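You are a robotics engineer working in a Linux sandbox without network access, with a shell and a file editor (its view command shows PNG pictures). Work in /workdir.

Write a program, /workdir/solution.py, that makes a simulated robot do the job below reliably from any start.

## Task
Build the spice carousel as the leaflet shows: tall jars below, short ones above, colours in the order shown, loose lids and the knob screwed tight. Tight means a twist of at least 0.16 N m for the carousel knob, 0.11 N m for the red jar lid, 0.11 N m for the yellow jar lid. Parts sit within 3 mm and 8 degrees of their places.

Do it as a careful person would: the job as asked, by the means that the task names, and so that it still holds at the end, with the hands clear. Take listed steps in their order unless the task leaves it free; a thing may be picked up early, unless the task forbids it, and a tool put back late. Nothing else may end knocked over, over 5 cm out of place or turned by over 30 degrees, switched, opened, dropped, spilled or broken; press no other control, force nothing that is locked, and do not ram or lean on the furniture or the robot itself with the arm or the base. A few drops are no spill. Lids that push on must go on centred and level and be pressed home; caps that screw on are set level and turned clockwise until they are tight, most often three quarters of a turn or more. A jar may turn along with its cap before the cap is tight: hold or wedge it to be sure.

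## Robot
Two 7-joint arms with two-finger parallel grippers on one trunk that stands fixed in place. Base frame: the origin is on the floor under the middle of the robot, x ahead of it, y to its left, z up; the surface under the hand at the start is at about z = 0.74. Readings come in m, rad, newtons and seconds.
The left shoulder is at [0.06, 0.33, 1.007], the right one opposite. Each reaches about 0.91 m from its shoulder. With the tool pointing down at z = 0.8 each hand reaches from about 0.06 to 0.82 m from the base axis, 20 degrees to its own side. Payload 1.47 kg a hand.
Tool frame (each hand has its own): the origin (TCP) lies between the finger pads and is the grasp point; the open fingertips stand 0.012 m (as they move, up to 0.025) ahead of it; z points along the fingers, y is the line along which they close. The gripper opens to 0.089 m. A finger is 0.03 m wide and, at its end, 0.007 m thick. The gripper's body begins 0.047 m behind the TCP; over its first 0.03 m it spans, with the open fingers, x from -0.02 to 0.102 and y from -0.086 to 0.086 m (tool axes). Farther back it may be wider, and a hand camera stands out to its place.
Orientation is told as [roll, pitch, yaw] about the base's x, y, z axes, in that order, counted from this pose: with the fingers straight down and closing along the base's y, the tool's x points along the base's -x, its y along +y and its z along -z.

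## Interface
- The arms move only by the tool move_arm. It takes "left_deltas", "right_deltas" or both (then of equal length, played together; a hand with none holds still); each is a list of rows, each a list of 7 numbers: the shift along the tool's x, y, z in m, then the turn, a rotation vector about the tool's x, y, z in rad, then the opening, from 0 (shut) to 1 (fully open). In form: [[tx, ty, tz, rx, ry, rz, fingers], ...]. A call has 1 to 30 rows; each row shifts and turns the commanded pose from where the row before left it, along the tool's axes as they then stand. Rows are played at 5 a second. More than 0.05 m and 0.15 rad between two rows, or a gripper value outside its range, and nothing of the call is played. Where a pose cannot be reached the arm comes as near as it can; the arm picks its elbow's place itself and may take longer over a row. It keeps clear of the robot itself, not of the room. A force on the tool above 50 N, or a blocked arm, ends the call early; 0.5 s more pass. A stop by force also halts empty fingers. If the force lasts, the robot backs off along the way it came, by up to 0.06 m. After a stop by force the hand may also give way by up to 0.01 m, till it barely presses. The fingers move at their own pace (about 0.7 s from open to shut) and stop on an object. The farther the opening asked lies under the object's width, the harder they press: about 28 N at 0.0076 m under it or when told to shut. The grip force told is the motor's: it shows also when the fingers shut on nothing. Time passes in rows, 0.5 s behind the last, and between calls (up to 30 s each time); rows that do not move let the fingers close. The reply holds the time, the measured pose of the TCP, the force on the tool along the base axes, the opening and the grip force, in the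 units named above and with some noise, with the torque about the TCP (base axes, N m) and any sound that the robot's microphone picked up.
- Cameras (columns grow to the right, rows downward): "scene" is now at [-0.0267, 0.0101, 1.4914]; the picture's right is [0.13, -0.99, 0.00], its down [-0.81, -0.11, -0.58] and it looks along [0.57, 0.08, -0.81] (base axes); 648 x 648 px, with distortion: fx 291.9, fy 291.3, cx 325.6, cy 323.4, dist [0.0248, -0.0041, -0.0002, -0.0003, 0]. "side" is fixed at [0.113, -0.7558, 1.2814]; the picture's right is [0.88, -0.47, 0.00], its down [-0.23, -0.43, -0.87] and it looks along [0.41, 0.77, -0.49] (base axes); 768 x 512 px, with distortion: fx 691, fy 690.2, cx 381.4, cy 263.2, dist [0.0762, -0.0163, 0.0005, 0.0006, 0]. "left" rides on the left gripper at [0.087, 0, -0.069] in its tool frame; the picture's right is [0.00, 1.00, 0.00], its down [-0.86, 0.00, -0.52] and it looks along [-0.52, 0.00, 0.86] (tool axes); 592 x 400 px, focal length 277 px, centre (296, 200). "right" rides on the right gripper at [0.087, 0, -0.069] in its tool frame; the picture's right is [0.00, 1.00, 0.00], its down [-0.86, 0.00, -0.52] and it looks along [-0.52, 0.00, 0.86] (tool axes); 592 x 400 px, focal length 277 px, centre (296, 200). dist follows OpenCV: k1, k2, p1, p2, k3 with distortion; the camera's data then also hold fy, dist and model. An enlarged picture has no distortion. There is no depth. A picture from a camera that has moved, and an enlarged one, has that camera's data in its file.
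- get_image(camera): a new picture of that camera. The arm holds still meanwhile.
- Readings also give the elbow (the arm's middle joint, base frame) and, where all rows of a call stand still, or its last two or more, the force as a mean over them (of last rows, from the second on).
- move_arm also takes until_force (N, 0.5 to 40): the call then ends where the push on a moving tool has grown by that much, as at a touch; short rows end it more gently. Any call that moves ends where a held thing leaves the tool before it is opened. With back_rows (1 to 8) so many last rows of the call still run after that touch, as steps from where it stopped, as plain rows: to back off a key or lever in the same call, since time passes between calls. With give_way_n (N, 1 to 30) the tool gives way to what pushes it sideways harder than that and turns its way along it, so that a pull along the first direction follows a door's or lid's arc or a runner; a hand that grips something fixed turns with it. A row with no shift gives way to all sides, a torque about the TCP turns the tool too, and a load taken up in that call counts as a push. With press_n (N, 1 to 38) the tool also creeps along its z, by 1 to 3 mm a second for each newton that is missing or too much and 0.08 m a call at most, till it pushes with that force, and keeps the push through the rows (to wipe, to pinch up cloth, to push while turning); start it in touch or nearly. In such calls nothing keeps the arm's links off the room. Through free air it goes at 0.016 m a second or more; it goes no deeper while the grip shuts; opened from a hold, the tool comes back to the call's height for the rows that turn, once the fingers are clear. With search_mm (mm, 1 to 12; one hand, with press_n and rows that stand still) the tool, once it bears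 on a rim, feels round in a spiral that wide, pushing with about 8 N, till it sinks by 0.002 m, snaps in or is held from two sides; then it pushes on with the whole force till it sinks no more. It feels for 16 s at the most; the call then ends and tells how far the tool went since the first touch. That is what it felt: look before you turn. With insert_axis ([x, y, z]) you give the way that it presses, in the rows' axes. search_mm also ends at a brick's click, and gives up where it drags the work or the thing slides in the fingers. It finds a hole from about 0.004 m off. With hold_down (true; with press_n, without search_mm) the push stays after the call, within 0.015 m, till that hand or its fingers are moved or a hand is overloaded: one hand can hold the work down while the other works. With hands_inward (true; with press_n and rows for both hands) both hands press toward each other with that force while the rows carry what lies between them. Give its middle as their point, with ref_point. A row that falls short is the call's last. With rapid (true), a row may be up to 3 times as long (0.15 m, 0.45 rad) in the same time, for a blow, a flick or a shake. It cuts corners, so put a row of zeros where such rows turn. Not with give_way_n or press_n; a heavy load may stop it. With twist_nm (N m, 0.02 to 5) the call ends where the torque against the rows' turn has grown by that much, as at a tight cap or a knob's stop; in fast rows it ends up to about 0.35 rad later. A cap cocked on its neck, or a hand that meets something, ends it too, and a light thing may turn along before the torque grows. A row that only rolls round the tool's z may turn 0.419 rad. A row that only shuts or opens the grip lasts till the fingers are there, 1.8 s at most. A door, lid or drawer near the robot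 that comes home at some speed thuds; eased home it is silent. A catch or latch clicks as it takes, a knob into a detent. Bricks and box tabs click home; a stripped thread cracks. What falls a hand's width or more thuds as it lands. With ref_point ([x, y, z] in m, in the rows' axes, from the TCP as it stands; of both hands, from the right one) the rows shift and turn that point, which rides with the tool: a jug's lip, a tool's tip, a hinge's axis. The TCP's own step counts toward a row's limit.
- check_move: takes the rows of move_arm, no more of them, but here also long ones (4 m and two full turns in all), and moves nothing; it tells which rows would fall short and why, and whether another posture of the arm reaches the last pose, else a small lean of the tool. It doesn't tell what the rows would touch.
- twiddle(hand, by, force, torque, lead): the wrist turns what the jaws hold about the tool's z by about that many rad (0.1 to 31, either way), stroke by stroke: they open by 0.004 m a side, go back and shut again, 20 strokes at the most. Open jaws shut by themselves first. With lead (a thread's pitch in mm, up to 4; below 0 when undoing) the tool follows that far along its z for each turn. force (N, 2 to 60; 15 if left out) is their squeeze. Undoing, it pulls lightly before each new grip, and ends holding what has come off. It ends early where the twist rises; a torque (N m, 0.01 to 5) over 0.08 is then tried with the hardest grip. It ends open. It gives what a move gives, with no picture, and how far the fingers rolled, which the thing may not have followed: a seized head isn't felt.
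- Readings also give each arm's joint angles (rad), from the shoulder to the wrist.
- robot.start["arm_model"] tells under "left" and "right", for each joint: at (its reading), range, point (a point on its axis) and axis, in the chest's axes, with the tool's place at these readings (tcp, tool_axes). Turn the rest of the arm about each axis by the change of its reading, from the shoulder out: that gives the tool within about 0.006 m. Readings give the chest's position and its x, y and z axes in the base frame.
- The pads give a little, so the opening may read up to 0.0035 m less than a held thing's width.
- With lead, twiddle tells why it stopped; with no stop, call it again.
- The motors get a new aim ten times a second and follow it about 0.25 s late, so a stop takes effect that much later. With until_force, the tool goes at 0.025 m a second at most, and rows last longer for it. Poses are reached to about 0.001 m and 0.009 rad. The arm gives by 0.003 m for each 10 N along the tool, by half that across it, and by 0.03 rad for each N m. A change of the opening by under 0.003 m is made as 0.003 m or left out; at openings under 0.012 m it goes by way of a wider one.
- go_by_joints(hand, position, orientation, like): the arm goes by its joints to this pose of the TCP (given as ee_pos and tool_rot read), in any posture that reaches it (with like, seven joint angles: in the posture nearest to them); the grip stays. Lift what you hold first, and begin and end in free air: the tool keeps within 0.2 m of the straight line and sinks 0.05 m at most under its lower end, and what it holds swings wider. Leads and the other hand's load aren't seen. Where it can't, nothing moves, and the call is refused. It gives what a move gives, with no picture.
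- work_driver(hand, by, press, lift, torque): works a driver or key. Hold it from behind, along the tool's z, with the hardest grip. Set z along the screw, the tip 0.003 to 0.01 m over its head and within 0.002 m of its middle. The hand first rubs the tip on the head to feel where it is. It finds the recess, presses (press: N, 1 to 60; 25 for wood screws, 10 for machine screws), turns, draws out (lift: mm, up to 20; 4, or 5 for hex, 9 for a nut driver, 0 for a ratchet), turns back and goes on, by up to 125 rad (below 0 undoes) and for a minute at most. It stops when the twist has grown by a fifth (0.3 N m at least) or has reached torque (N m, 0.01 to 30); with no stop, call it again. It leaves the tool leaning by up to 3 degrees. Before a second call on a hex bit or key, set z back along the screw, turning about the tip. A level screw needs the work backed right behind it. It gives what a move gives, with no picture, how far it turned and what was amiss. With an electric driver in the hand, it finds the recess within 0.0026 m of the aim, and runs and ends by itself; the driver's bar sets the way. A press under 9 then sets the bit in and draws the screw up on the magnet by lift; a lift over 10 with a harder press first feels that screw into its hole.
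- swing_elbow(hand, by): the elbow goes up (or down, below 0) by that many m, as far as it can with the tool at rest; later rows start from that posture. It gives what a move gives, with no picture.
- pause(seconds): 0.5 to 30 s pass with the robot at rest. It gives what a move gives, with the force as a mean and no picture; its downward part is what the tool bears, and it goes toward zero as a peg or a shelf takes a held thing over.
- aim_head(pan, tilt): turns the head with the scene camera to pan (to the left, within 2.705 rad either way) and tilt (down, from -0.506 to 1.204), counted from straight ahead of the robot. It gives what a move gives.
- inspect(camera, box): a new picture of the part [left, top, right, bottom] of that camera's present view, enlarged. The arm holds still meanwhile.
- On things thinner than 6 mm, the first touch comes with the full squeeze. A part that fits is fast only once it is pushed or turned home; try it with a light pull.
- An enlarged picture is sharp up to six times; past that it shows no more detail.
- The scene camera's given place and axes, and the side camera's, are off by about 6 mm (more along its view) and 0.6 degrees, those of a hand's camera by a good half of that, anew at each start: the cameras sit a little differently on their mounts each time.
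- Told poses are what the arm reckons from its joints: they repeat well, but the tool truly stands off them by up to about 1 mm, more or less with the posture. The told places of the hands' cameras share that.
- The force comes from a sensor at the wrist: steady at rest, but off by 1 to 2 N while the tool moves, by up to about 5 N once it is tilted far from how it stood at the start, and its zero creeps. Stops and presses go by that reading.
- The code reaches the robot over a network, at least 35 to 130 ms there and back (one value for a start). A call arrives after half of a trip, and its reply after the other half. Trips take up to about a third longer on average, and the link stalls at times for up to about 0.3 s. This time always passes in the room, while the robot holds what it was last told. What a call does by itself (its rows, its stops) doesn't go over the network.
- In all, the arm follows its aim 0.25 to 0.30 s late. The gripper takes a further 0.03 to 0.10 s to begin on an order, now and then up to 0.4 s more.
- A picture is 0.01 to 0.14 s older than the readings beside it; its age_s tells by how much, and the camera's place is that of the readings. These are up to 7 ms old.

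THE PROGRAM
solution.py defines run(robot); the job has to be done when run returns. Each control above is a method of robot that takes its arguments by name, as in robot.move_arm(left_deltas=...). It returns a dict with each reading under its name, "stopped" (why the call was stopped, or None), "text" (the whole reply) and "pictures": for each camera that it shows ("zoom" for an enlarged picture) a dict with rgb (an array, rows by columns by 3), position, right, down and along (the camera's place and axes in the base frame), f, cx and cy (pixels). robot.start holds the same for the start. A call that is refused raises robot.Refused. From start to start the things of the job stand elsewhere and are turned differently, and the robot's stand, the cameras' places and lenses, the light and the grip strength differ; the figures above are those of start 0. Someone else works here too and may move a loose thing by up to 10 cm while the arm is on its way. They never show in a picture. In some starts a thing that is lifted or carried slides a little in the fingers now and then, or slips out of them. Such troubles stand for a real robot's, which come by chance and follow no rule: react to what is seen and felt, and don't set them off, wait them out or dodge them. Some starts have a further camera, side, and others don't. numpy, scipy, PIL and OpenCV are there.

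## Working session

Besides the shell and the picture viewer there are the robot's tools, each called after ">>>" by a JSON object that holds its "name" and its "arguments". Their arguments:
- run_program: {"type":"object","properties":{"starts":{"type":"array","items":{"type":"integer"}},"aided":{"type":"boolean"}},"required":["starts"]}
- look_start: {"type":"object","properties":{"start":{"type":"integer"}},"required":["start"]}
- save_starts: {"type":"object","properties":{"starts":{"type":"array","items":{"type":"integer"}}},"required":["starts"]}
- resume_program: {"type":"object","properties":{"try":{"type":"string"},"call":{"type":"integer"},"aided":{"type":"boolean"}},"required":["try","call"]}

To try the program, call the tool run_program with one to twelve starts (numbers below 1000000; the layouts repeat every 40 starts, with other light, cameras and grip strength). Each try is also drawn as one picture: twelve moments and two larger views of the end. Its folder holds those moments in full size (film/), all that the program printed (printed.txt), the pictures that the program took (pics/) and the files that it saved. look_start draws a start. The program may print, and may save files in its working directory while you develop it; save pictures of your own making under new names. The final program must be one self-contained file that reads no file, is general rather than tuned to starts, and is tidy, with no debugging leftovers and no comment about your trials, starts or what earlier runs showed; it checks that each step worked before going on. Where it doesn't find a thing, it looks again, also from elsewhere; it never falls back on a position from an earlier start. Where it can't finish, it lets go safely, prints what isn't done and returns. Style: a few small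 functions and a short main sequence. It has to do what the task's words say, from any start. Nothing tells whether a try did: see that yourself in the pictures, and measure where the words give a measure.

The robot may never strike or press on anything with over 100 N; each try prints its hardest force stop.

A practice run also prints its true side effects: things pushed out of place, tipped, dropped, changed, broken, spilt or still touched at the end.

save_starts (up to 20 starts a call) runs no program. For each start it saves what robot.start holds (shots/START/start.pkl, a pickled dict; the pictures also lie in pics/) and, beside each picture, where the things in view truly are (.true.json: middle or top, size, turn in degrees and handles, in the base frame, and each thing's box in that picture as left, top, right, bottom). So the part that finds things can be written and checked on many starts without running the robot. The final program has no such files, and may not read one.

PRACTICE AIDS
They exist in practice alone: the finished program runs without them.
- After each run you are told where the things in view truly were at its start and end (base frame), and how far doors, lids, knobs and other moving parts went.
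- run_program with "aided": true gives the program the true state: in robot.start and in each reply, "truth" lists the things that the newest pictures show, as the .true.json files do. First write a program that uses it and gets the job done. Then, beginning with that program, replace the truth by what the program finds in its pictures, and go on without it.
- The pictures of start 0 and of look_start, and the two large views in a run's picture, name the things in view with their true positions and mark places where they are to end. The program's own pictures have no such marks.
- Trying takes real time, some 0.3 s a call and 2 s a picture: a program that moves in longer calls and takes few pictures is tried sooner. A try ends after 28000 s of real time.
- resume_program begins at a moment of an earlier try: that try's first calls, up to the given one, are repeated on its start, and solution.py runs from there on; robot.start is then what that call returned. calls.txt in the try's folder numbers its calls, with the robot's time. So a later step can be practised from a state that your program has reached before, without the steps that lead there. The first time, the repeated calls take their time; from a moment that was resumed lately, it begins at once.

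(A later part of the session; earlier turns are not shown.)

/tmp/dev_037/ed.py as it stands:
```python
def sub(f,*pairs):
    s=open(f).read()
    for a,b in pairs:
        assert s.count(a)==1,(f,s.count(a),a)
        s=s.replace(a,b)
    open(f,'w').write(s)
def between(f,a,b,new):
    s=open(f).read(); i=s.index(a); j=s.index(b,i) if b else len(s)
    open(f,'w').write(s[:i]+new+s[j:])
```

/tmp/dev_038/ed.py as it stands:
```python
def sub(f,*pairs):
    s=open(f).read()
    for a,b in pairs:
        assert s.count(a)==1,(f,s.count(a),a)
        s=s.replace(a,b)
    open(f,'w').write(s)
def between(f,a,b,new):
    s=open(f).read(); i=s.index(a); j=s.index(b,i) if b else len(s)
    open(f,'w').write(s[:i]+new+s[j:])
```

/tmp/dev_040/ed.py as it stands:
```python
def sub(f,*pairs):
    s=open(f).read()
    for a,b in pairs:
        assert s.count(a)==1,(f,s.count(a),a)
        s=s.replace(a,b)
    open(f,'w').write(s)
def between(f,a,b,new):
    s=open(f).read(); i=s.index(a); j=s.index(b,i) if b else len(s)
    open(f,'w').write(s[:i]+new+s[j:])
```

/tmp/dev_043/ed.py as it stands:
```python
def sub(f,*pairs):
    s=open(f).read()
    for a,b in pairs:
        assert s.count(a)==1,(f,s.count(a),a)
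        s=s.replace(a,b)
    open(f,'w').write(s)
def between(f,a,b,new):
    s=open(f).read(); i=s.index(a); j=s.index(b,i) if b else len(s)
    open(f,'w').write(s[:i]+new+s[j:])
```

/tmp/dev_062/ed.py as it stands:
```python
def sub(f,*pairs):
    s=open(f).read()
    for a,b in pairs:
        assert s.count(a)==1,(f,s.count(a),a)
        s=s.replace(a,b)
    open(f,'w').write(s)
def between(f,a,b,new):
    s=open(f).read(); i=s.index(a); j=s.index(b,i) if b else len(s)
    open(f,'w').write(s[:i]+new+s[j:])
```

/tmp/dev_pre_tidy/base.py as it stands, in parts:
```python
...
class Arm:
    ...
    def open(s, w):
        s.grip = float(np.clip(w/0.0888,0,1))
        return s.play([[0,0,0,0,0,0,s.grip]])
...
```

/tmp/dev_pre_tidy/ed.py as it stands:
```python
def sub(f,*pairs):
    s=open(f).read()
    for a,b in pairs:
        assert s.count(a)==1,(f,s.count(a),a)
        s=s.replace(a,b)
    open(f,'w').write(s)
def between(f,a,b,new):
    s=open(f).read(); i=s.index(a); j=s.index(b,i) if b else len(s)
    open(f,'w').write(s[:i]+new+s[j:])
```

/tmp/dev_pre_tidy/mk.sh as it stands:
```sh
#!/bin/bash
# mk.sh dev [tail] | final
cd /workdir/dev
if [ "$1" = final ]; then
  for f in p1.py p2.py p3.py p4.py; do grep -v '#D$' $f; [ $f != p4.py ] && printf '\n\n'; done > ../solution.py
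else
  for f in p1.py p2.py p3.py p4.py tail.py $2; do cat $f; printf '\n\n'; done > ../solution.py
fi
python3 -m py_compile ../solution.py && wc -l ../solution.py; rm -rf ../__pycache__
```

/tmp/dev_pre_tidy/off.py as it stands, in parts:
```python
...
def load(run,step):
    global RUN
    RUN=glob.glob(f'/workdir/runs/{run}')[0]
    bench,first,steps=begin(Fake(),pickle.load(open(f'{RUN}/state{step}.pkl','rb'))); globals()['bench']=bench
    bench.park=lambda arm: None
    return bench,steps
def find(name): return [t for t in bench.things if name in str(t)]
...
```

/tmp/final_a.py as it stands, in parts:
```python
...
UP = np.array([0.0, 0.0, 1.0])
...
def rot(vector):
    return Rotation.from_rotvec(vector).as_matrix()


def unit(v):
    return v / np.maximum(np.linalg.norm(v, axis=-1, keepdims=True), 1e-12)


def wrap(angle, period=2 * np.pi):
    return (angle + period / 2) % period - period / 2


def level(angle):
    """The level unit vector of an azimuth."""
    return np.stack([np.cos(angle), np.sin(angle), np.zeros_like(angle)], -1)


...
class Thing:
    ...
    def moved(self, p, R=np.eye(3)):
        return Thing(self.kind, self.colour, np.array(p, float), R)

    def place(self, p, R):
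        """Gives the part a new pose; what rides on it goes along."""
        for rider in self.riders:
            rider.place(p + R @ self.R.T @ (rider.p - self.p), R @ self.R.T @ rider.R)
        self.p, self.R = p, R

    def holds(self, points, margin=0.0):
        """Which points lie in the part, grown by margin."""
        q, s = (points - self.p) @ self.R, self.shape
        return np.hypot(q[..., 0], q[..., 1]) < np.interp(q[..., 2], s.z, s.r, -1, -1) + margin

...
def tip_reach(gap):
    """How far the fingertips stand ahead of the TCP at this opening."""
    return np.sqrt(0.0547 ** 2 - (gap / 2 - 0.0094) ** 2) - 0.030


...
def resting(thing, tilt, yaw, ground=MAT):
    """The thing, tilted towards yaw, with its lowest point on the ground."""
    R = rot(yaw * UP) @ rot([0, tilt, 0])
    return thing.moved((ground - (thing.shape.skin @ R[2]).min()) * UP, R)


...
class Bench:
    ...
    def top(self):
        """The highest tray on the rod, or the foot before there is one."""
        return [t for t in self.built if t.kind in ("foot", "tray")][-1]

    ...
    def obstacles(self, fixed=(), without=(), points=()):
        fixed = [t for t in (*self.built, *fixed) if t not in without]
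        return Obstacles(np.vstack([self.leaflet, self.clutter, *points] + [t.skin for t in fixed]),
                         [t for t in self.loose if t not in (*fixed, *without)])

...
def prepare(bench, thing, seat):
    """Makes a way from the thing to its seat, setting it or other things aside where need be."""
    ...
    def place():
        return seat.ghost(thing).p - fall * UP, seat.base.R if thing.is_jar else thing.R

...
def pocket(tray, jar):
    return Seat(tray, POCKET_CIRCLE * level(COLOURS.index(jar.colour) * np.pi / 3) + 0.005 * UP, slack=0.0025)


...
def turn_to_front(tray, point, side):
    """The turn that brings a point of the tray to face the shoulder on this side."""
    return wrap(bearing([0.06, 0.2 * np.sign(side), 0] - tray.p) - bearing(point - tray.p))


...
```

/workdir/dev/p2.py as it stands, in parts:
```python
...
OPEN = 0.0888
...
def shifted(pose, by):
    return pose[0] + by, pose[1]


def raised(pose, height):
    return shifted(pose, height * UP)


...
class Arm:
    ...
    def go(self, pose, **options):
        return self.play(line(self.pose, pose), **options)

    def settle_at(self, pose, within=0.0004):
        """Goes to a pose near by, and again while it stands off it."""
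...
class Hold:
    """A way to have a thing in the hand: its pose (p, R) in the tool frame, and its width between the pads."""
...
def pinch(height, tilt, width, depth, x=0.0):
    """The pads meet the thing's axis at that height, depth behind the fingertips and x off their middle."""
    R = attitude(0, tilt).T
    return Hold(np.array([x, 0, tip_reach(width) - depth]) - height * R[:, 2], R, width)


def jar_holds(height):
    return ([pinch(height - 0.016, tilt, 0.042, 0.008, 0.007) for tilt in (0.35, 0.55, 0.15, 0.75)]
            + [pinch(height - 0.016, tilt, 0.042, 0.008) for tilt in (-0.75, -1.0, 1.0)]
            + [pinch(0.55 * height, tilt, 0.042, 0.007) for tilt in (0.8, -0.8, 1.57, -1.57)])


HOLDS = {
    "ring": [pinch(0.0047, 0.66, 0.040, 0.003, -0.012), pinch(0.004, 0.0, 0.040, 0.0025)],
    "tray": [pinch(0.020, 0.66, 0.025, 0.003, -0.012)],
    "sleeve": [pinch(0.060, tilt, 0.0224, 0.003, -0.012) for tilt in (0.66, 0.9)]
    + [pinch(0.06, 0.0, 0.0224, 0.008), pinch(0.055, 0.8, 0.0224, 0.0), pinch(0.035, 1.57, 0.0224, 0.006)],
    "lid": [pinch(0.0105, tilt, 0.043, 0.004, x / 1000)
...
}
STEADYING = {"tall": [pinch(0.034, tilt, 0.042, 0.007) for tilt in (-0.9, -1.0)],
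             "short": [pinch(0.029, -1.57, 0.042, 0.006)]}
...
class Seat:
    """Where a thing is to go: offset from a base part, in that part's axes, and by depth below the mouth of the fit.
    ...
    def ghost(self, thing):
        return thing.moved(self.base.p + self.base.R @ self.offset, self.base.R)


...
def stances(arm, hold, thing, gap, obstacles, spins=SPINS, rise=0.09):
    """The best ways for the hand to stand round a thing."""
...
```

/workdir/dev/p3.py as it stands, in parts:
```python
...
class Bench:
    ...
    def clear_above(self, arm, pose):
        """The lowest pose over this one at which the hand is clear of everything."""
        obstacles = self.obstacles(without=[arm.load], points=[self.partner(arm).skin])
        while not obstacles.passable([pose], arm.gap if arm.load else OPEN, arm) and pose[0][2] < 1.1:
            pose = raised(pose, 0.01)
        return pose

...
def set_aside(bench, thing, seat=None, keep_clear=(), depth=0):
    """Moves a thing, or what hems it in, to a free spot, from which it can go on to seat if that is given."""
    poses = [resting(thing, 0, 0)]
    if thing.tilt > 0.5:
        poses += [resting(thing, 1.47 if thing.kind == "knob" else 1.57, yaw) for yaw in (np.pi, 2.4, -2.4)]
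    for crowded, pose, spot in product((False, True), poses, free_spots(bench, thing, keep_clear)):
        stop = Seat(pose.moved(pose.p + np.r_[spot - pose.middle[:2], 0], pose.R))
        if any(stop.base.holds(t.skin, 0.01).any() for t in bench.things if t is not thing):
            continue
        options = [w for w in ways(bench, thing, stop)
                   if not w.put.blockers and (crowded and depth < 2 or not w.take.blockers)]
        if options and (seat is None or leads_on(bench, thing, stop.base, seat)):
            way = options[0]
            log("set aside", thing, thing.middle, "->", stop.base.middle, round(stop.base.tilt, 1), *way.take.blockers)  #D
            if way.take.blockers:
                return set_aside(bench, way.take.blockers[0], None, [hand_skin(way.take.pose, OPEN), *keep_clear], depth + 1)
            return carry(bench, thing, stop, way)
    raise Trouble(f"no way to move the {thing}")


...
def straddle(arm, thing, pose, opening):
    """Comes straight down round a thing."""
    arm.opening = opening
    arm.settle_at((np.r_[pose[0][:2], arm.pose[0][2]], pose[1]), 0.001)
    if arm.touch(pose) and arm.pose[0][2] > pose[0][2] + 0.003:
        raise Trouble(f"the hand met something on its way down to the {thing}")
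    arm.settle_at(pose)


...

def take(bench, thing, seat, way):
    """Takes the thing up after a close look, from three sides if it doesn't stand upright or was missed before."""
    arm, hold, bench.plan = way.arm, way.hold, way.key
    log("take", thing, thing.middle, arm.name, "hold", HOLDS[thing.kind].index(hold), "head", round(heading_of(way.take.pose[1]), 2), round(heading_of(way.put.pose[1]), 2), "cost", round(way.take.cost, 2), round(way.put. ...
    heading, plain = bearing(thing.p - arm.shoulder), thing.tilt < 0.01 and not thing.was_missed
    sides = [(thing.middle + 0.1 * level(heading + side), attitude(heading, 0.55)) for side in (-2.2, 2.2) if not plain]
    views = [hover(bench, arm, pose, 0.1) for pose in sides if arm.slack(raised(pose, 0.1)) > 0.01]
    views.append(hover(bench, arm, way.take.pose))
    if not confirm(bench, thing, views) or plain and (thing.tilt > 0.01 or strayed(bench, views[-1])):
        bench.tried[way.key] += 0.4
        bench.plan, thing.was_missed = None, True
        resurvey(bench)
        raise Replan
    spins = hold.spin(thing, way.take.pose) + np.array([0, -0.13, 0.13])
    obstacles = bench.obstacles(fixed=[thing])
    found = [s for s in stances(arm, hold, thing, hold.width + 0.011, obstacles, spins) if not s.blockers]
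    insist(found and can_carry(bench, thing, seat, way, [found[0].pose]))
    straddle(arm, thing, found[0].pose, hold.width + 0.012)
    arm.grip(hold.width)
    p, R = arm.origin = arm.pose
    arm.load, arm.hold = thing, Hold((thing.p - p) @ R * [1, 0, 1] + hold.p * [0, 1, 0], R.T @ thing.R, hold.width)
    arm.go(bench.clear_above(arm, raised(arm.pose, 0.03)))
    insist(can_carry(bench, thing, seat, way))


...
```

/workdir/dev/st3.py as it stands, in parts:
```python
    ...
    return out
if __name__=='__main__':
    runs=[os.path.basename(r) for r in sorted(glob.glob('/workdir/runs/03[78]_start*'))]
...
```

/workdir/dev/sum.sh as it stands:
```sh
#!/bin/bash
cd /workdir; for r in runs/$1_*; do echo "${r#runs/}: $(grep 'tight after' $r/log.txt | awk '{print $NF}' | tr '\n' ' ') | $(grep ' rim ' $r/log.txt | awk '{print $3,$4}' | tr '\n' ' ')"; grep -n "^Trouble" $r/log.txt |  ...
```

View /tmp/m132.png

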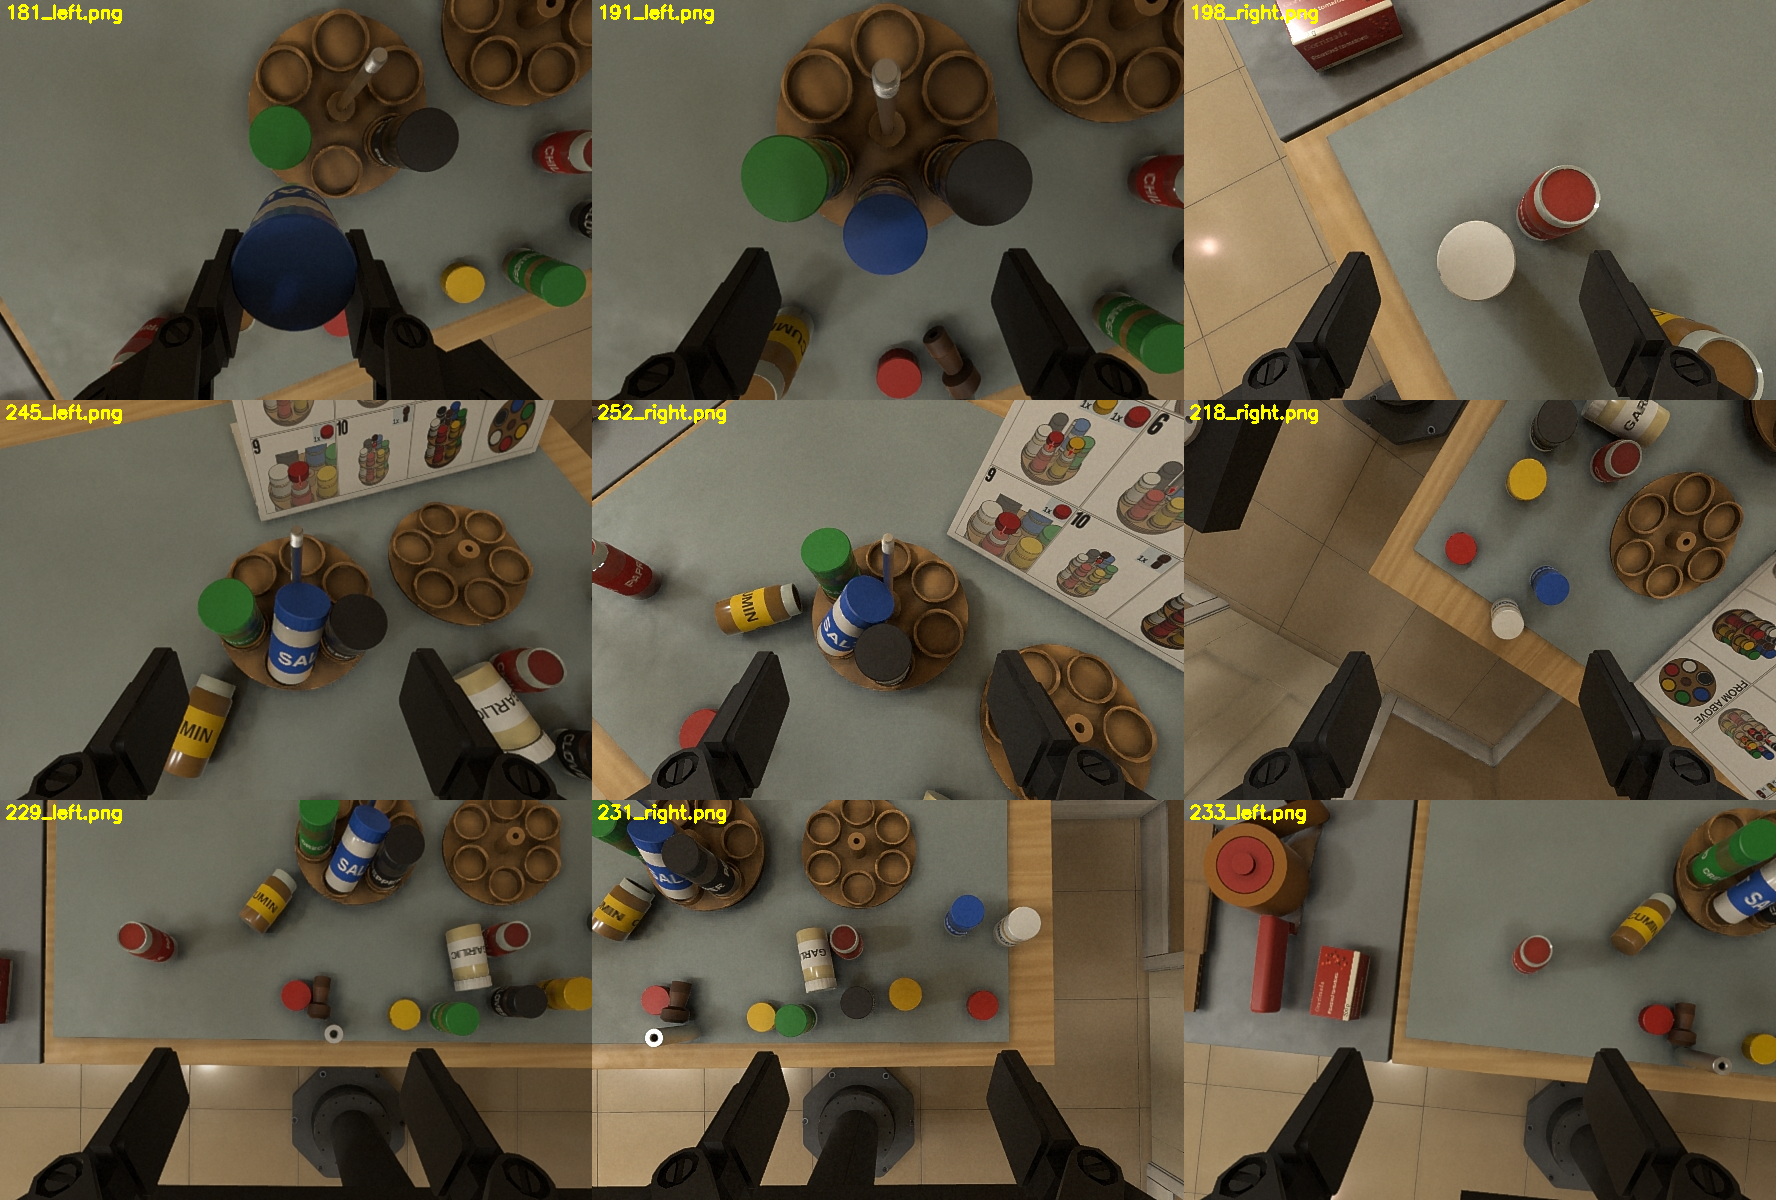

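View /tmp/m129.png

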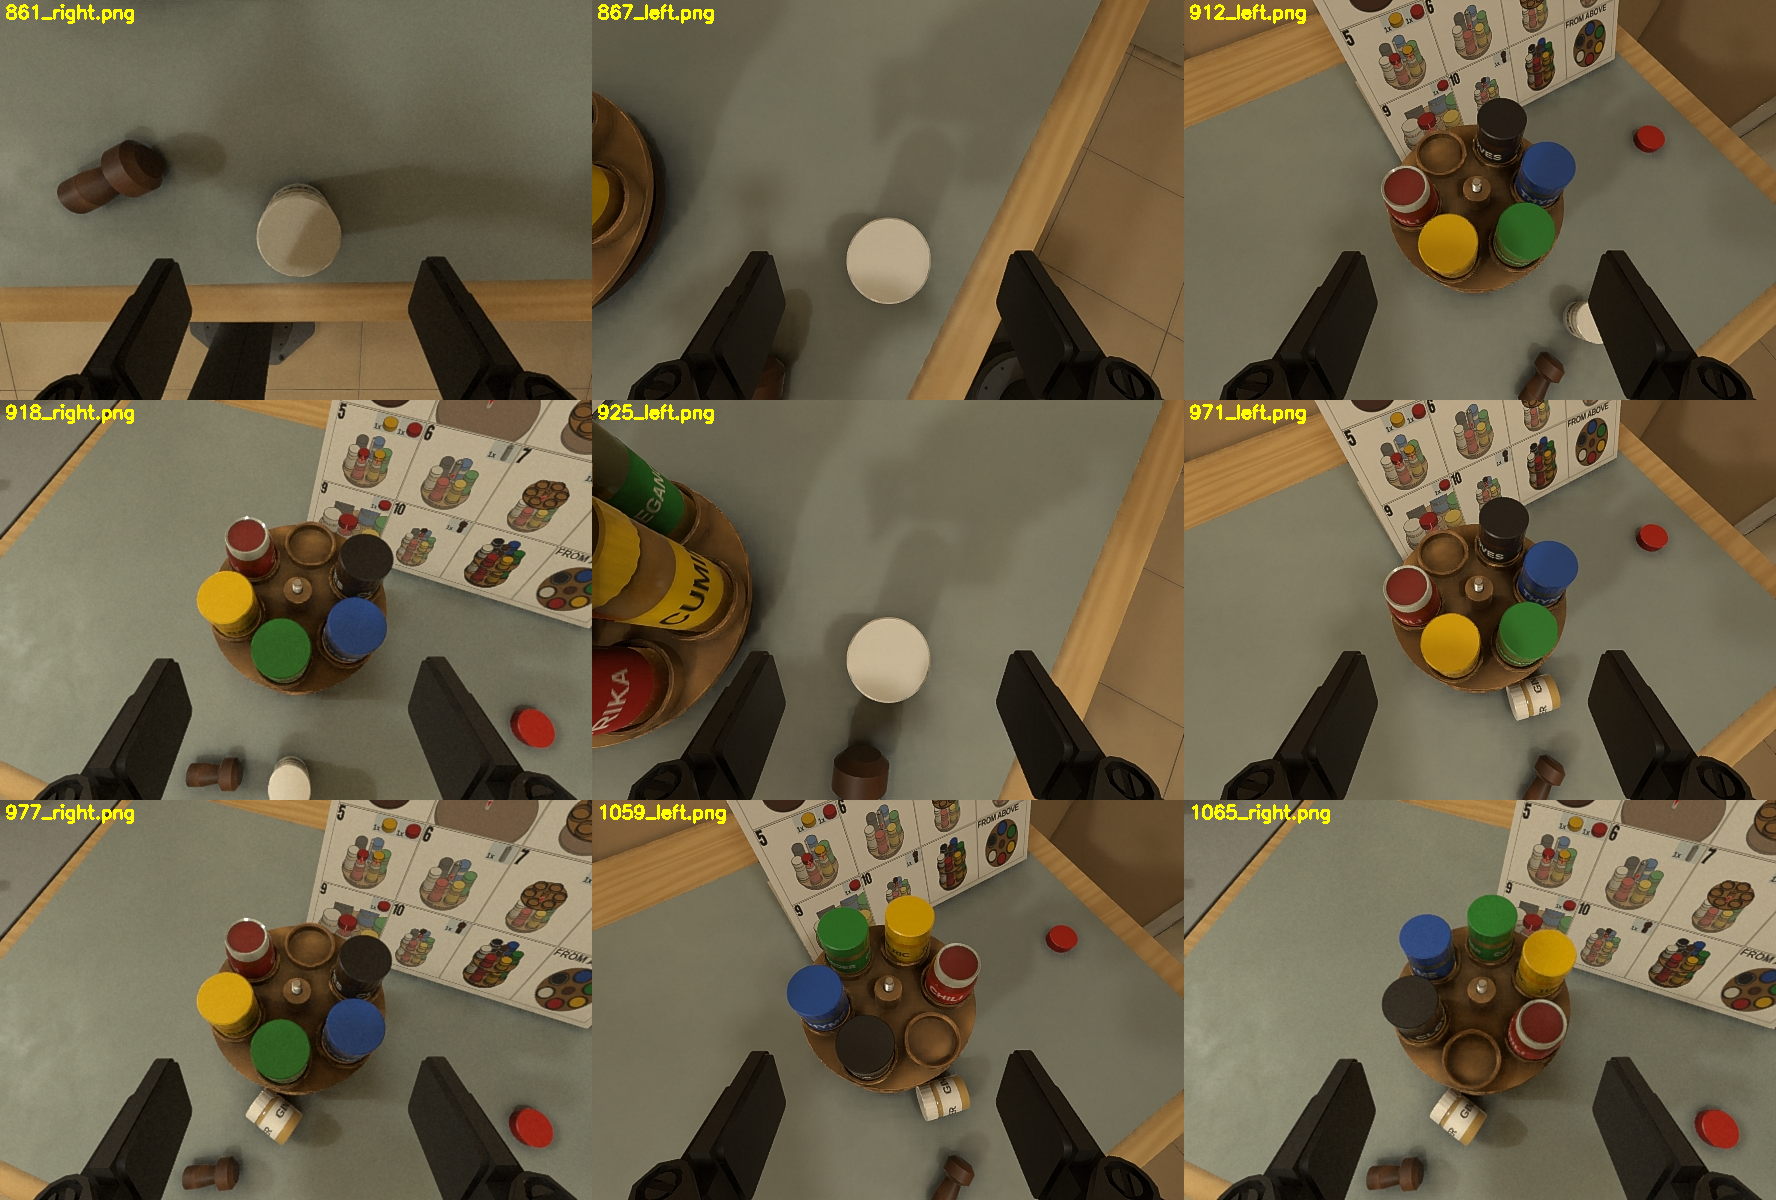

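```bash
cd /workdir/runs; for f in 0{38,39,40,43,44,46,62}_*/log.txt; do grep -H -B3 -E "^Trouble.*(left the tool|slipped|force)" $f | grep -E "take|carry|bring|Trouble" | sed 's/the commanded pose.*//; s/the [a-z]* arm was stopped: stopped//; s/.log.txt//' | cut -c1-130; done | head -70; grep -n '#D$' ../dev/p3.py ../dev/p4.py | cut -c1-170
```

```text
038_start20-[635/84] take yellow short jar [ 0.4291 -0.2735  0.773 ] right hold 0 head 0.0 0.41 cost 0.0 0.02
038_start20:Trouble:  in row 1 (right hand): the force on the tool passed its limit at 50 N (the readings are from after the stop)
038_start20:Trouble:  in row 1 (left hand): the force on the tool passed its limit at 50 N (the readings are from after the stop);
038_start22-[718/105] take blue short jar [ 0.6018 -0.4443  0.773 ] right hold 0 head -0.52 -0.53 cost 0.0 0.07
038_start22:Trouble:  in row 5 (right hand): the held thing left the tool; 
038_start37-[59/18] take wood tray [0.7147 0.2094 0.761 ] left hold 0 head -0.01 -0.26 cost 0.0 0.46
038_start37:Trouble:  in row 10 (left hand): the held thing left the tool; 
038_start37-[161/38] take red open tall jar [0.5492 0.2174 0.787 ] left hold 0 head -0.26 -0.65 cost 0.0 0.04
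038_start37:Trouble:  in row 2 (left hand): the held thing left the tool; 
038_start37-[302/63] take white tall jar [0.4709 0.2428 0.788 ] left hold 4 head -0.0 -4.34 cost 0.0 0.77
038_start37:Trouble:  in row 8 (left hand): the held thing left the tool; 
038_start37-[395/82] take white tall jar [0.5299 0.1361 0.7675] left hold 6 head -1.45 -0.36 cost 0.04 0.14
038_start37:Trouble:  in row 2 (left hand): the held thing left the tool; 
038_start37-[879/146] take blue short jar [ 0.4935 -0.4482  0.773 ] right hold 0 head -0.26 0.41 cost 0.0 0.04
038_start37:Trouble:  in row 8 (right hand): the held thing left the tool; 
039_start16-[131/27] take yellow open tall jar [0.5076 0.0714 0.787 ] left hold 0 head -0.79 -1.15 cost 0.0 0.06
039_start16:Trouble:  in row 2 (left hand): the held thing left the tool; 
039_start2-[618/74] take white short jar [ 0.4871 -0.3858  0.773 ] right hold 0 head -0.52 -0.13 cost 0.01 0.02
039_start2:Trouble:  in row 4 (right hand): the held thing left the tool; 
039_start29-[1454/362] take black short jar [ 0.4651 -0.2084  0.773 ] right hold 0 head 0.26 0.65 cost 0.0 0.01
039_start29:Trouble:  in row 2 (right hand): the held thing left the tool; 
039_start33-[784/95] take green short jar [ 0.4783 -0.0634  0.773 ] left hold 0 head -1.05 -0.8 cost 0.0 0.02
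039_start33:Trouble:  in row 5 (left hand): the held thing left the tool; 
039_start34-[693/85] take red open short jar [ 0.6609 -0.1837  0.772 ] left hold 1 head -1.05 -0.75 cost 0.0 0.01
039_start34:Trouble:  in row 7 (left hand): the held thing left the tool; 
040_start45-[141/27] take black tall jar [0.597 0.472 0.788] left hold 0 head 0.26 -0.28 cost 0.0 0.01
040_start45:Trouble:  in row 2 (left hand): the held thing left the tool; 
040_start45-[805/103] take red open short jar [ 0.7215 -0.2952  0.772 ] right hold 1 head 0.26 1.2 cost 0.0 0.07
040_start45:Trouble:  in row 8 (right hand): the held thing left the tool; 
040_start45-[858/118] take black short jar [ 0.6176 -0.3851  0.773 ] right hold 3 head 0.26 1.19 cost 0.01 0.99
040_start45:Trouble:  in row 8 (right hand): the held thing left the tool; 
040_start48-[305/55] take white tall jar [0.4927 0.1366 0.788 ] left hold 0 head -0.26 -0.38 cost 0.0 0.0
040_start48:Trouble:  in row 2 (left hand): the held thing left the tool; 
040_start50-[999/111] take wood knob [0.5108 0.0064 0.7611] left hold 0 head -1.89 -0.79 cost 0.07 0.0
040_start50:Trouble:  in row 2 (left hand): the held thing left the tool; 
040_start52-[183/33] take red open tall jar [0.5514 0.4024 0.787 ] left hold 3 head -0.0 -1.72 cost 0.0 1.0
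040_start52:Trouble:  in row 2 (left hand): the held thing left the tool; 
040_start52-[746/96] take blue short jar [ 0.5947 -0.2342  0.773 ] right hold 0 head 0.78 1.18 cost 0.02 0.06
040_start52:Trouble:  in row 2 (right hand): the held thing left the tool; 
040_start55-[771/91] take red open short jar [ 0.7184 -0.3058  0.772 ] right hold 1 head 0.26 1.4 cost 0.0 0.04
040_start55:Trouble:  in row 2 (right hand): the held thing left the tool; 
043_start49-[679/93] take yellow short jar [ 0.4859 -0.4316  0.773 ] right hold 0 head -0.27 0.38 cost 0.0 0.02
043_start49:Trouble:  in row 2 (right hand): the held thing left the tool; 
043_start49-[721/106] take yellow short jar [ 0.4853 -0.4313  0.773 ] right hold 0 head -0.27 0.38 cost 0.0 0.01
043_start49:Trouble:  in row 2 (right hand): the held thing left the tool; 
043_start57-[137/27] take green tall jar [0.5564 0.336  0.788 ] left hold 0 head -0.26 -0.92 cost 0.0 0.02
043_start57:Trouble:  in row 2 (left hand): the held thing left the tool; 
043_start58-[662/92] take yellow short jar [ 0.6211 -0.2326  0.773 ] right hold 0 head -0.0 0.14 cost 0.0 0.06
043_start58:Trouble:  in row 9 (right hand): the held thing left the tool; 
043_start64-[707/88] take black short jar [ 0.4853 -0.132   0.773 ] left hold 0 head -1.05 -0.68 cost 0.0 0.01
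043_start64:Trouble:  in row 7 (left hand): the held thing left the tool; 
043_start69-[707/88] take red open short jar [ 0.5697 -0.1968  0.772 ] right hold 0 head 0.0 -0.13 cost 0.0 0.01
043_start69:Trouble:  in row 2 (right hand): the held thing left the tool; 
043_start69-[838/112] take yellow short jar [ 0.655  -0.3753  0.773 ] right hold 1 head 0.26 1.21 cost 0.0 0.04
043_start69:Trouble:  in row 8 (right hand): the held thing left the tool; 
043_start74-[652/82] take red open short jar [ 0.6602 -0.1828  0.772 ] right hold 1 head 0.0 0.14 cost 0.0 0.08
043_start74:Trouble:  in row 2 (right hand): the held thing left the tool; 
044_start100-[108/24] take red open tall jar [0.5431 0.2152 0.787 ] left hold 1 head -0.52 -0.93 cost 0.0 0.05
044_start100:Trouble:  in row 2 (left hand): the held thing left the tool; 
044_start102-[133/27] take black tall jar [0.4821 0.153  0.788 ] left hold 0 head -0.52 -1.44 cost 0.0 0.06
044_start102:Trouble:  in row 2 (left hand): the held thing left the tool; 
044_start102-[587/92] take white sleeve [ 0.3758 -0.135   0.781 ] right hold 1 head 0.52 0.52 cost 0.0 0.0
044_start102:Trouble:  in row 2 (right hand): the held thing left the tool; 
044_start104-[950/116] take wood knob [0.5479 0.1648 0.7612] left hold 0 head -4.6 -0.0 cost 0.18 0.0
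044_start104:Trouble:  in row 11 (left hand): the held thing left the tool; 
044_start107-[743/106] take red open short jar [ 0.529  -0.0141  0.772 ] left hold 1 head -0.52 -0.37 cost 0.0 0.01
044_start107:Trouble:  in row 10 (left hand): the held thing left the tool; 
044_start108:Trouble:  in row 1 (left hand): the held thing left the tool; 
044_start108:Trouble:  in row 1 (left hand): the held thing left the tool; 
044_start110-[725/111] take black short jar [ 0.5153 -0.3177  0.773 ] right hold 1 head -0.26 0.11 cost 0.0 0.04
../dev/p3.py:140:    log("resurvey")  #D
../dev/p3.py:164:        log("   carousel moved", shift)  #D
../dev/p3.py:181:    if share < 0.8 * bench.typical or colour_of(seen, views, others) not in (jar.colour, None): log("   shows?", jar, round(share / bench.typical, 2), co
../dev/p3.py:205:    if share < 0.7 * bench.typical or np.linalg.norm(found.middle - thing.middle) > 0.002: log("   confirm", thing, round(share / bench.typical, 2), (fou
../dev/p3.py:219:            if share < 0.55: log("   strayed?", thing, round(share, 2), round(np.linalg.norm(thing.p - view.p), 2))  #D
../dev/p3.py:240:    log("   refit", part, round(share / bench.typical, 2), ((part.p - before)[:2] * 1000).round(1), round(higher * 1000, 1), part.p, part.R[:2, 2].round(
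../dev/p3.py:265:    log("   in hand", round(share / bench.typical, 2), ((place - expected.p) * 1000).round(1), arm.gap)  #D
../dev/p3.py:323:            log("set aside", thing, thing.middle, "->", stop.base.middle, round(stop.base.tilt, 1), *way.take.blockers)  #D
../dev/p3.py:379:    log("take", thing, thing.middle, arm.name, "hold", HOLDS[thing.kind].index(hold), "head", round(heading_of(way.take.pose[1]), 2), round(heading_of(wa
../dev/p3.py:417:            log("   lowered", bool(arm.readings["stopped"]), (arm.pose[0] - pose[0]) * 1000, arm["ft_force"])  #D
../dev/p4.py:83:        log("turn", round(step, 3), "by", jar, arm.name, HOLDS[jar.kind].index(hold))  #D
../dev/p4.py:119:    log("costs", *(f"{j.colour} {c:.2f}" for j, c in costs.items()))  #D
../dev/p4.py:150:    log("   lid on?", np.round(np.array(shares) / bench.typical, 2))  #D
../dev/p4.py:174:    log("   stroke", round(thing.turned, 2), round(angle, 2), stopped, round(twist - arm.twist(thing.p), 3), arm["ft_force"], round(arm.pose[0][2], 4)) i
../dev/p4.py:191:    log("tight after", round(thing.turned, 2))  #D
../dev/p4.py:207:        log("crew", round(crew.cost, 2), crew.turner.name, "turn", round(crew.turn, 2), "hold", HOLDS["lid"].index(crew.hold), "sweep", round(crew.sweep,
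../dev/p4.py:232:    log("   steady sees", round(share / bench.typical, 2), (seen.p - jar.p) * 1000, seen.R[:2, 2])  #D
../dev/p4.py:246:        log("   rim", bool(arm.readings["stopped"]), round((arm.pose[0][2] - pose[0][2]) * 1000, 1), arm["ft_force"], arm.gap)  #D
../dev/p4.py:248:    log("   steadied", arm.gap, arm["ft_force"], arm.pose[0])  #D
../dev/p4.py:284:        log("offset", round(offset, 3))  #D
../dev/p4.py:314:    log("knob", arm.name, HOLDS["knob"].index(hold), sweep)  #D
../dev/p4.py:357:            log("Replan")  #D
```

```bash
cd /workdir/dev; nproc; cat > cov.py <<'EOF'
import sys,io,contextlib,time
from multiprocessing import Pool
exec(open('off.py').read())
def log(*a): pass
MOVES=[]
def carry(bench,thing,seat,way):
    g=seat.ghost(thing); MOVES.append((str(thing),way.arm.name,HOLDS[thing.kind].index(way.hold))); thing.place(g.p,g.R)
runs=sorted(os.path.basename(r) for r in glob.glob('/workdir/runs/062_*'))
def one(a):
    what,seed=a; rng=np.random.default_rng(seed); MOVES.clear()
    step={'tall':7,'sleeve':14,'short':20,'lid':22,'knob':26}[what]
    bench,steps=load(runs[seed%12],step)
    thing=[t for t in bench.loose if t.kind.endswith(what)][0]
    for _ in range(100):
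        az=np.pi+rng.uniform(-1.7,1.7); yaw=rng.uniform(-np.pi,np.pi); extra=rng.choice([0.001,0.001,0.01,0.025])
        g=resting(thing,0 if what=='lid' or STAND else 1.47 if what=='knob' else 1.57,yaw)
        for r in np.arange(0.08,0.2,0.001):
            h=g.moved(g.p+np.r_[(bench.foot.p+r*level(az)-g.middle)[:2],0],g.R)
            if not any(t.holds(h.skin,extra).any() or h.holds(t.skin,extra).any() for t in bench.built): break
        if not any(t.holds(h.skin,0.001).any() for t in bench.loose if t is not thing): break
    thing.place(h.p,h.R)
    if thing.is_jar:
        seat=pocket(bench.top,thing); bench.top.place(bench.top.p,rot(turn_to_front(bench.top,seat.ghost(thing).p,thing.p[1])*UP)@bench.top.R)
    elif what=='sleeve': seat=Seat(bench.foot,0.056*UP,0.115,holds=2)
    elif what=='knob': seat=Seat(bench.foot,(0.156+0.0075)*UP,0.0075,holds=3)
    else:
        jar,=find('open short'); bench.top.place(bench.top.p,rot(turn_to_front(bench.top,jar.p,thing.p[1])*UP)@bench.top.R); seat=Seat(jar,0.043*UP,holds=4)
    t=time.time()
    try: prepare(bench,thing,seat); ok=True
    except Trouble as e: ok=False
    return what,seed,ok,round(float(wrap(az-np.pi)),2),round(float(wrap(yaw-az)),2),float(extra),round(float(bench.foot.p[0]),2),list(MOVES),round(time.time()-t,1)
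STAND='stand' in sys.argv
if __name__=='__main__':
    kinds=[k for k in sys.argv[1:] if k in ('tall','sleeve','short','lid','knob')]
    with Pool(6) as P: R=P.map(one,[(k,s) for k in kinds for s in range(36)],1)
    for k in kinds:
        r=[x for x in R if x[0]==k]; print(k,sum(x[2] for x in r),'/',len(r),'max time',max(x[-1] for x in r), Counter(x[7][0][2] for x in r if x[2] and x[7]))
        if '-v' in sys.argv:
            for x in r:
                if not x[2]: print('   ',x[1:])
EOF
time OMP_NUM_THREADS=1 python3 cov.py tall sleeve short lid knob
```

```text
2
Still running in the background as job /tmp/bash_jobs.1000/15c27a7ff94c (pid 14101).
```

```bash
kill -- -$(cat /tmp/bash_jobs.1000/15c27a7ff94c/pid); cd /workdir/dev; python3 - <<'EOF'
from ed import *
sub('cov.py',("""    try: prepare(bench,thing,seat); ok=True
""","""    if 'quick' in sys.argv:
        here=bench.obstacles(fixed=[thing]); c=[(s.cost,i) for i,hold in enumerate(HOLDS[thing.kind]) for arm in bench.arms for s in stances(arm,hold,thing,min(hold.width+0.013,OPEN),here)[:1]]
        return what,seed,bool(c),round(float(wrap(az-np.pi)),2),round(float(wrap(yaw-az)),2),float(extra),round(float(bench.foot.p[0]),2),[(0,0,min(i for _,i in c))] if c else [],round(time.time()-t,1)
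    try: prepare(bench,thing,seat); ok=True
"""),("Pool(6)","Pool(2)"),("for s in range(36)]","for s in range(int(os.environ.get('N',36)))]"),
("STAND='stand' in sys.argv\n","STAND='stand' in sys.argv\nif os.environ.get('X'): exec(open(os.environ['X']).read())\n"))
EOF
time OMP_NUM_THREADS=1 N=60 python3 cov.py quick tall sleeve short lid knob
```

```text
tall 46 / 60 max time 0.1 Counter({4: 20, 9: 20, 10: 3, 5: 3})
sleeve 0 / 60 max time 0.0 Counter()
short 20 / 60 max time 0.2 Counter({4: 18, 9: 2})
lid 27 / 60 max time 2.5 Counter({5: 26, 4: 1})
knob 32 / 60 max time 0.2 Counter({0: 17, 5: 15})
real	0m52.948s
user	1m19.903s
sys	0m20.141s
```

```bash
cd /workdir/dev; cat > xh.py <<'EOF'
def by_ends(length, depth):
    return [Hold(np.array([0, -side * length / 2, tip_reach(length) - depth]), rot([-side * np.pi / 2, 0, 0]), length) for side in (1, -1)]
def across(stations, width, depth, x, leans=(0.95,-0.45)):
    return [pinch(height, end * (lean - np.pi/2 * end) * 1 if False else (lean - np.pi / 2 if end > 0 else np.pi / 2 + lean), width, depth, -x * np.sign(lean))
            for lean in leans for end, height in zip((1, -1), stations)]
def across(stations, width, depth, x, leans=(0.95,0.7,-0.45)):
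    # lean>0: camera up
    out=[]
    for lean in leans:
        for end,height in zip((1,-1),stations):
            tilt=np.sign(lean)*(abs(lean)-end*np.pi/2) if end>0 else np.sign(lean)*(np.pi/2+abs(lean))
            out.append(pinch(height,tilt,width,depth,-x*np.sign(lean)))
    return out
for k,h in (('tall',0.084),('open tall',0.082),('short',0.054),('open short',0.052)):
    HOLDS[k]=HOLDS[k]+across((h-0.022,0.012),0.042,0.007,0)+by_ends(h,0.005)
HOLDS['sleeve']+=across((0.06,0.01),0.0224,0.004,0.008)+by_ends(0.07,0.0)
HOLDS['knob']+=across((0.0475,0.0475),0.033,0.005,0.004)+across((0.008,0.008),0.024,0.004,0.008)[1::2]+by_ends(0.06,0.002)
HOLDS['lid']+=[pinch(0.0105,t,0.043,0.004,-0.009) for t in (0.8,0.98)]
EOF
time OMP_NUM_THREADS=1 N=60 X=xh.py python3 cov.py quick tall sleeve short lid knob -v
```

```text
tall 59 / 60 max time 0.3 Counter({4: 20, 9: 20, 12: 7, 17: 4, 10: 3, 5: 3, 15: 1, 14: 1})
    (35, False, -1.7, -1.74, 0.001, 0.77, [], 0.0)
sleeve 52 / 60 max time 0.2 Counter({6: 28, 5: 16, 11: 6, 10: 1, 8: 1})
    (0, False, 0.47, 1.23, 0.001, 0.64, [], 0.2)
    (13, False, 1.24, -2.15, 0.001, 0.67, [], 0.1)
    (14, False, 1.13, 1.14, 0.001, 0.72, [], 0.1)
    (15, False, 0.66, -1.81, 0.001, 0.62, [], 0.2)
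    (25, False, -1.15, 1.16, 0.001, 0.67, [], 0.2)
    (41, False, 1.11, -2.06, 0.001, 0.67, [], 0.1)
    (49, False, -0.47, -2.09, 0.001, 0.67, [], 0.2)
    (55, False, 1.13, -1.94, 0.001, 0.75, [], 0.1)
short 60 / 60 max time 0.5 Counter({12: 26, 4: 18, 17: 12, 16: 2, 9: 2})
lid 49 / 60 max time 3.3 Counter({5: 26, 7: 22, 4: 1})
    (1, False, 0.04, -0.35, 0.001, 0.66, [], 1.9)
    (5, False, 1.04, -2.24, 0.001, 0.67, [], 1.5)
    (14, False, 1.13, 1.14, 0.001, 0.72, [], 1.6)
    (17, False, 1.17, -0.16, 0.001, 0.67, [], 1.7)
    (25, False, -1.15, 1.16, 0.001, 0.66, [], 2.6)
    (34, False, -1.69, 0.88, 0.001, 0.69, [], 1.3)
    (36, False, -1.09, -2.7, 0.001, 0.64, [], 2.6)
    (39, False, -0.66, -1.99, 0.001, 0.62, [], 3.3)
    (40, False, 0.78, -2.71, 0.001, 0.71, [], 1.5)
    (51, False, 1.5, 0.43, 0.001, 0.62, [], 2.5)
    (55, False, 1.13, -1.94, 0.001, 0.75, [], 1.2)
knob 56 / 60 max time 0.6 Counter({0: 17, 5: 15, 12: 13, 7: 6, 16: 2, 14: 1, 15: 1, 11: 1})
    (0, False, 0.47, 1.23, 0.001, 0.64, [], 0.6)
    (14, False, 1.13, 1.14, 0.001, 0.72, [], 0.4)
    (25, False, -1.15, 1.16, 0.001, 0.67, [], 0.5)
    (55, False, 1.13, -1.94, 0.001, 0.75, [], 0.2)
real	1m23.494s
user	2m9.662s
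sys	0m27.410s
```

```bash
cd /workdir/dev; cat > e28.py <<'EOF'
from ed import *
between('p2.py','def jar_holds','STEADYING','''def lying_holds(length, width, depth, x=0.0, inset=0.012):
    """Ways to a thing that lies close to something: across it with the hand leaning over either end, and by its ends."""
    across = [pinch(height, np.sign(lean) * (abs(lean) + slant), width, depth, -x * np.sign(lean))
              for lean in (0.95, -0.45) for height, slant in ((length - inset, -np.pi / 2), (0.012, np.pi / 2))]
    return across + [Hold(np.array([0, -end * length / 2, tip_reach(length) - depth + x / 2]),
                          rot([-end * np.pi / 2, 0, 0]), length) for end in (1, -1)]


def jar_holds(height, lid=0.0):
    return ([pinch(height - 0.016, tilt, 0.042, 0.008, 0.007) for tilt in (0.35, 0.55, 0.15, 0.75)]
            + [pinch(height - 0.016, tilt, 0.042, 0.008) for tilt in (-0.75, -1.0, 1.0)]
            + [pinch(0.55 * height, tilt, 0.042, 0.007) for tilt in (0.8, -0.8, 1.57, -1.57)]
            + lying_holds(height + lid, 0.042, 0.006, inset=0.022))


HOLDS = {
    "ring": [pinch(0.0047, 0.66, 0.040, 0.003, -0.012), pinch(0.004, 0.0, 0.040, 0.0025)],
    "tray": [pinch(0.020, 0.66, 0.025, 0.003, -0.012)],
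    "sleeve": [pinch(0.060, tilt, 0.0224, 0.003, -0.012) for tilt in (0.66, 0.9)]
    + [pinch(0.06, 0.0, 0.0224, 0.008), pinch(0.055, 0.8, 0.0224, 0.0), pinch(0.035, 1.57, 0.0224, 0.006)]
    + lying_holds(0.07, 0.0224, 0.004, 0.008),
    "lid": [pinch(0.0105, tilt, 0.043, 0.004, x / 1000)
            for tilt, x in ((0.0, 0), (0.15, 0), (0.3, -3), (0.5, -6), (-0.25, 3), (-0.45, 6), (0.98, -9))],
    "knob": [pinch(0.0475, tilt, 0.033, 0.007) for tilt in (0.78, 0.55, 0.3, 1.47, -1.47)]
    + [Hold(np.array([0, -0.03, tip_reach(0.06) - 0.006]), rot([-np.pi / 2, 0, 0]), 0.060)]
    + [pinch(0.0475, -0.62, 0.033, 0.005, -0.004), pinch(0.008, 2.4, 0.024, 0.004, -0.008)]
    + lying_holds(0.06, 0.033, 0.004, 0.004)[-2:],
    "tall": jar_holds(0.082, 0.002), "open tall": jar_holds(0.082),
    "short": jar_holds(0.052, 0.002), "open short": jar_holds(0.052),
}
''')
sub('p3.py',("""    arm.opening = opening
    arm.settle_at((np.r_""","""    arm.opening = min(opening, OPEN)
    arm.settle_at((np.r_"""),
("""    arm.go(bench.clear_above(arm, raised(arm.pose, 0.03)))
""","""    draw_out(bench, arm, thing)
    arm.go(bench.clear_above(arm, raised(arm.pose, 0.03)))
"""),
("""def take(bench""",'''def draw_out(bench, arm, thing):
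    """Slides a gripped thing out from under the edge of the trays."""
    nearest = min((thing.skin - bench.foot.p) * [1, 1, 0], key=np.linalg.norm)
    if bench.top is not bench.foot and (under := 0.093 - np.linalg.norm(nearest)) > 0:
        arm.go(shifted(arm.pose, under * unit(nearest) + 0.001 * UP))


def take(bench'''),
("""for yaw in (np.pi, 2.4, -2.4)]""","""
                  for yaw in (np.pi, 2.4, -2.4, 1.57, -1.57)]"""))
EOF
python3 e28.py; sed -i 's/1.57, yaw) $/1.57, yaw)/' p3.py; grep -n -B2 -A3 "for yaw in (np.pi, 2.4" p3.py; time OMP_NUM_THREADS=1 N=36 python3 cov.py quick tall sleeve short lid knob
```

```text
313-    if thing.tilt > 0.5:
314-        poses += [resting(thing, 1.47 if thing.kind == "knob" else 1.57, yaw)
315:                  for yaw in (np.pi, 2.4, -2.4, 1.57, -1.57)]
316-    for crowded, pose, spot in product((False, True), poses, free_spots(bench, thing, keep_clear)):
317-        stop = Seat(pose.moved(pose.p + np.r_[spot - pose.middle[:2], 0], pose.R))
318-        if any(stop.base.holds(t.skin, 0.01).any() for t in bench.things if t is not thing):
tall 35 / 36 max time 0.2 Counter({4: 13, 9: 9, 12: 6, 15: 3, 10: 2, 13: 1, 5: 1})
sleeve 31 / 36 max time 0.2 Counter({6: 17, 5: 10, 9: 3, 8: 1})
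short 36 / 36 max time 0.4 Counter({12: 14, 4: 12, 15: 7, 14: 2, 9: 1})
lid 30 / 36 max time 3.2 Counter({6: 15, 5: 14, 4: 1})
knob 32 / 36 max time 0.8 Counter({0: 11, 7: 10, 5: 10, 9: 1})
real	0m43.801s
user	1m5.296s
sys	0m14.265s
```

```bash
cd /workdir/dev; cat > e29.py <<'EOF'
from ed import *
between('p2.py','def lying_holds','def jar_holds','''def end_holds(length, depth):
    """The pads meet the two ends of a lying thing."""
    return [Hold(np.array([0, -end * length / 2, tip_reach(length) - depth]), rot([-end * np.pi / 2, 0, 0]), length)
            for end in (1, -1)]


def leaning_holds(heights, width, depth, x=0.0):
    """The pads meet the sides of a lying thing, with the hand leaning out over its top or over its bottom."""
    return [pinch(height, np.sign(lean) * (abs(lean) + slant), width, depth, -x * np.sign(lean))
            for lean in (0.95, -0.45) for height, slant in zip(heights, (-np.pi / 2, np.pi / 2))]


''')
sub('p2.py',("""lying_holds(height + lid, 0.042, 0.006, inset=0.022))""","""leaning_holds((height - 0.02, 0.012), 0.042, 0.006) + end_holds(height + lid, 0.006))"""),
("""    + lying_holds(0.07, 0.0224, 0.004, 0.008),""","""    + leaning_holds((0.06, 0.01), 0.0224, 0.004, 0.008) + end_holds(0.07, 0.0),"""),
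("""    + [Hold(np.array([0, -0.03, tip_reach(0.06) - 0.006]), rot([-np.pi / 2, 0, 0]), 0.060)]
    + [pinch(0.0475, -0.62, 0.033, 0.005, -0.004), pinch(0.008, 2.4, 0.024, 0.004, -0.008)]
    + lying_holds(0.06, 0.033, 0.004, 0.004)[-2:],
""","""    + end_holds(0.06, 0.004) + [pinch(0.0475, -0.62, 0.033, 0.005, -0.004), pinch(0.008, 2.4, 0.024, 0.004, -0.008)],
"""))
sub('p3.py',("""    if bench.top is not bench.foot and (under""","""    if thing.is_down and bench.top is not bench.foot and (under"""),
("""        poses += [resting(thing, 1.47 if thing.kind == "knob" else 1.57, yaw)
                  for yaw in (np.pi, 2.4, -2.4, 1.57, -1.57)]""","""        poses += [resting(thing, 1.47 if thing.kind == "knob" else 1.57, yaw) for yaw in (np.pi, 2.4, -2.4, 1.6, -1.6)]"""))
EOF
python3 e29.py; ./mk.sh dev; (OMP_NUM_THREADS=1 N=12 nice timeout 1500 python3 cov.py tall sleeve short lid knob -v > /tmp/cov1.txt 2>&1 &)
```

```text
1856 ../solution.py
```

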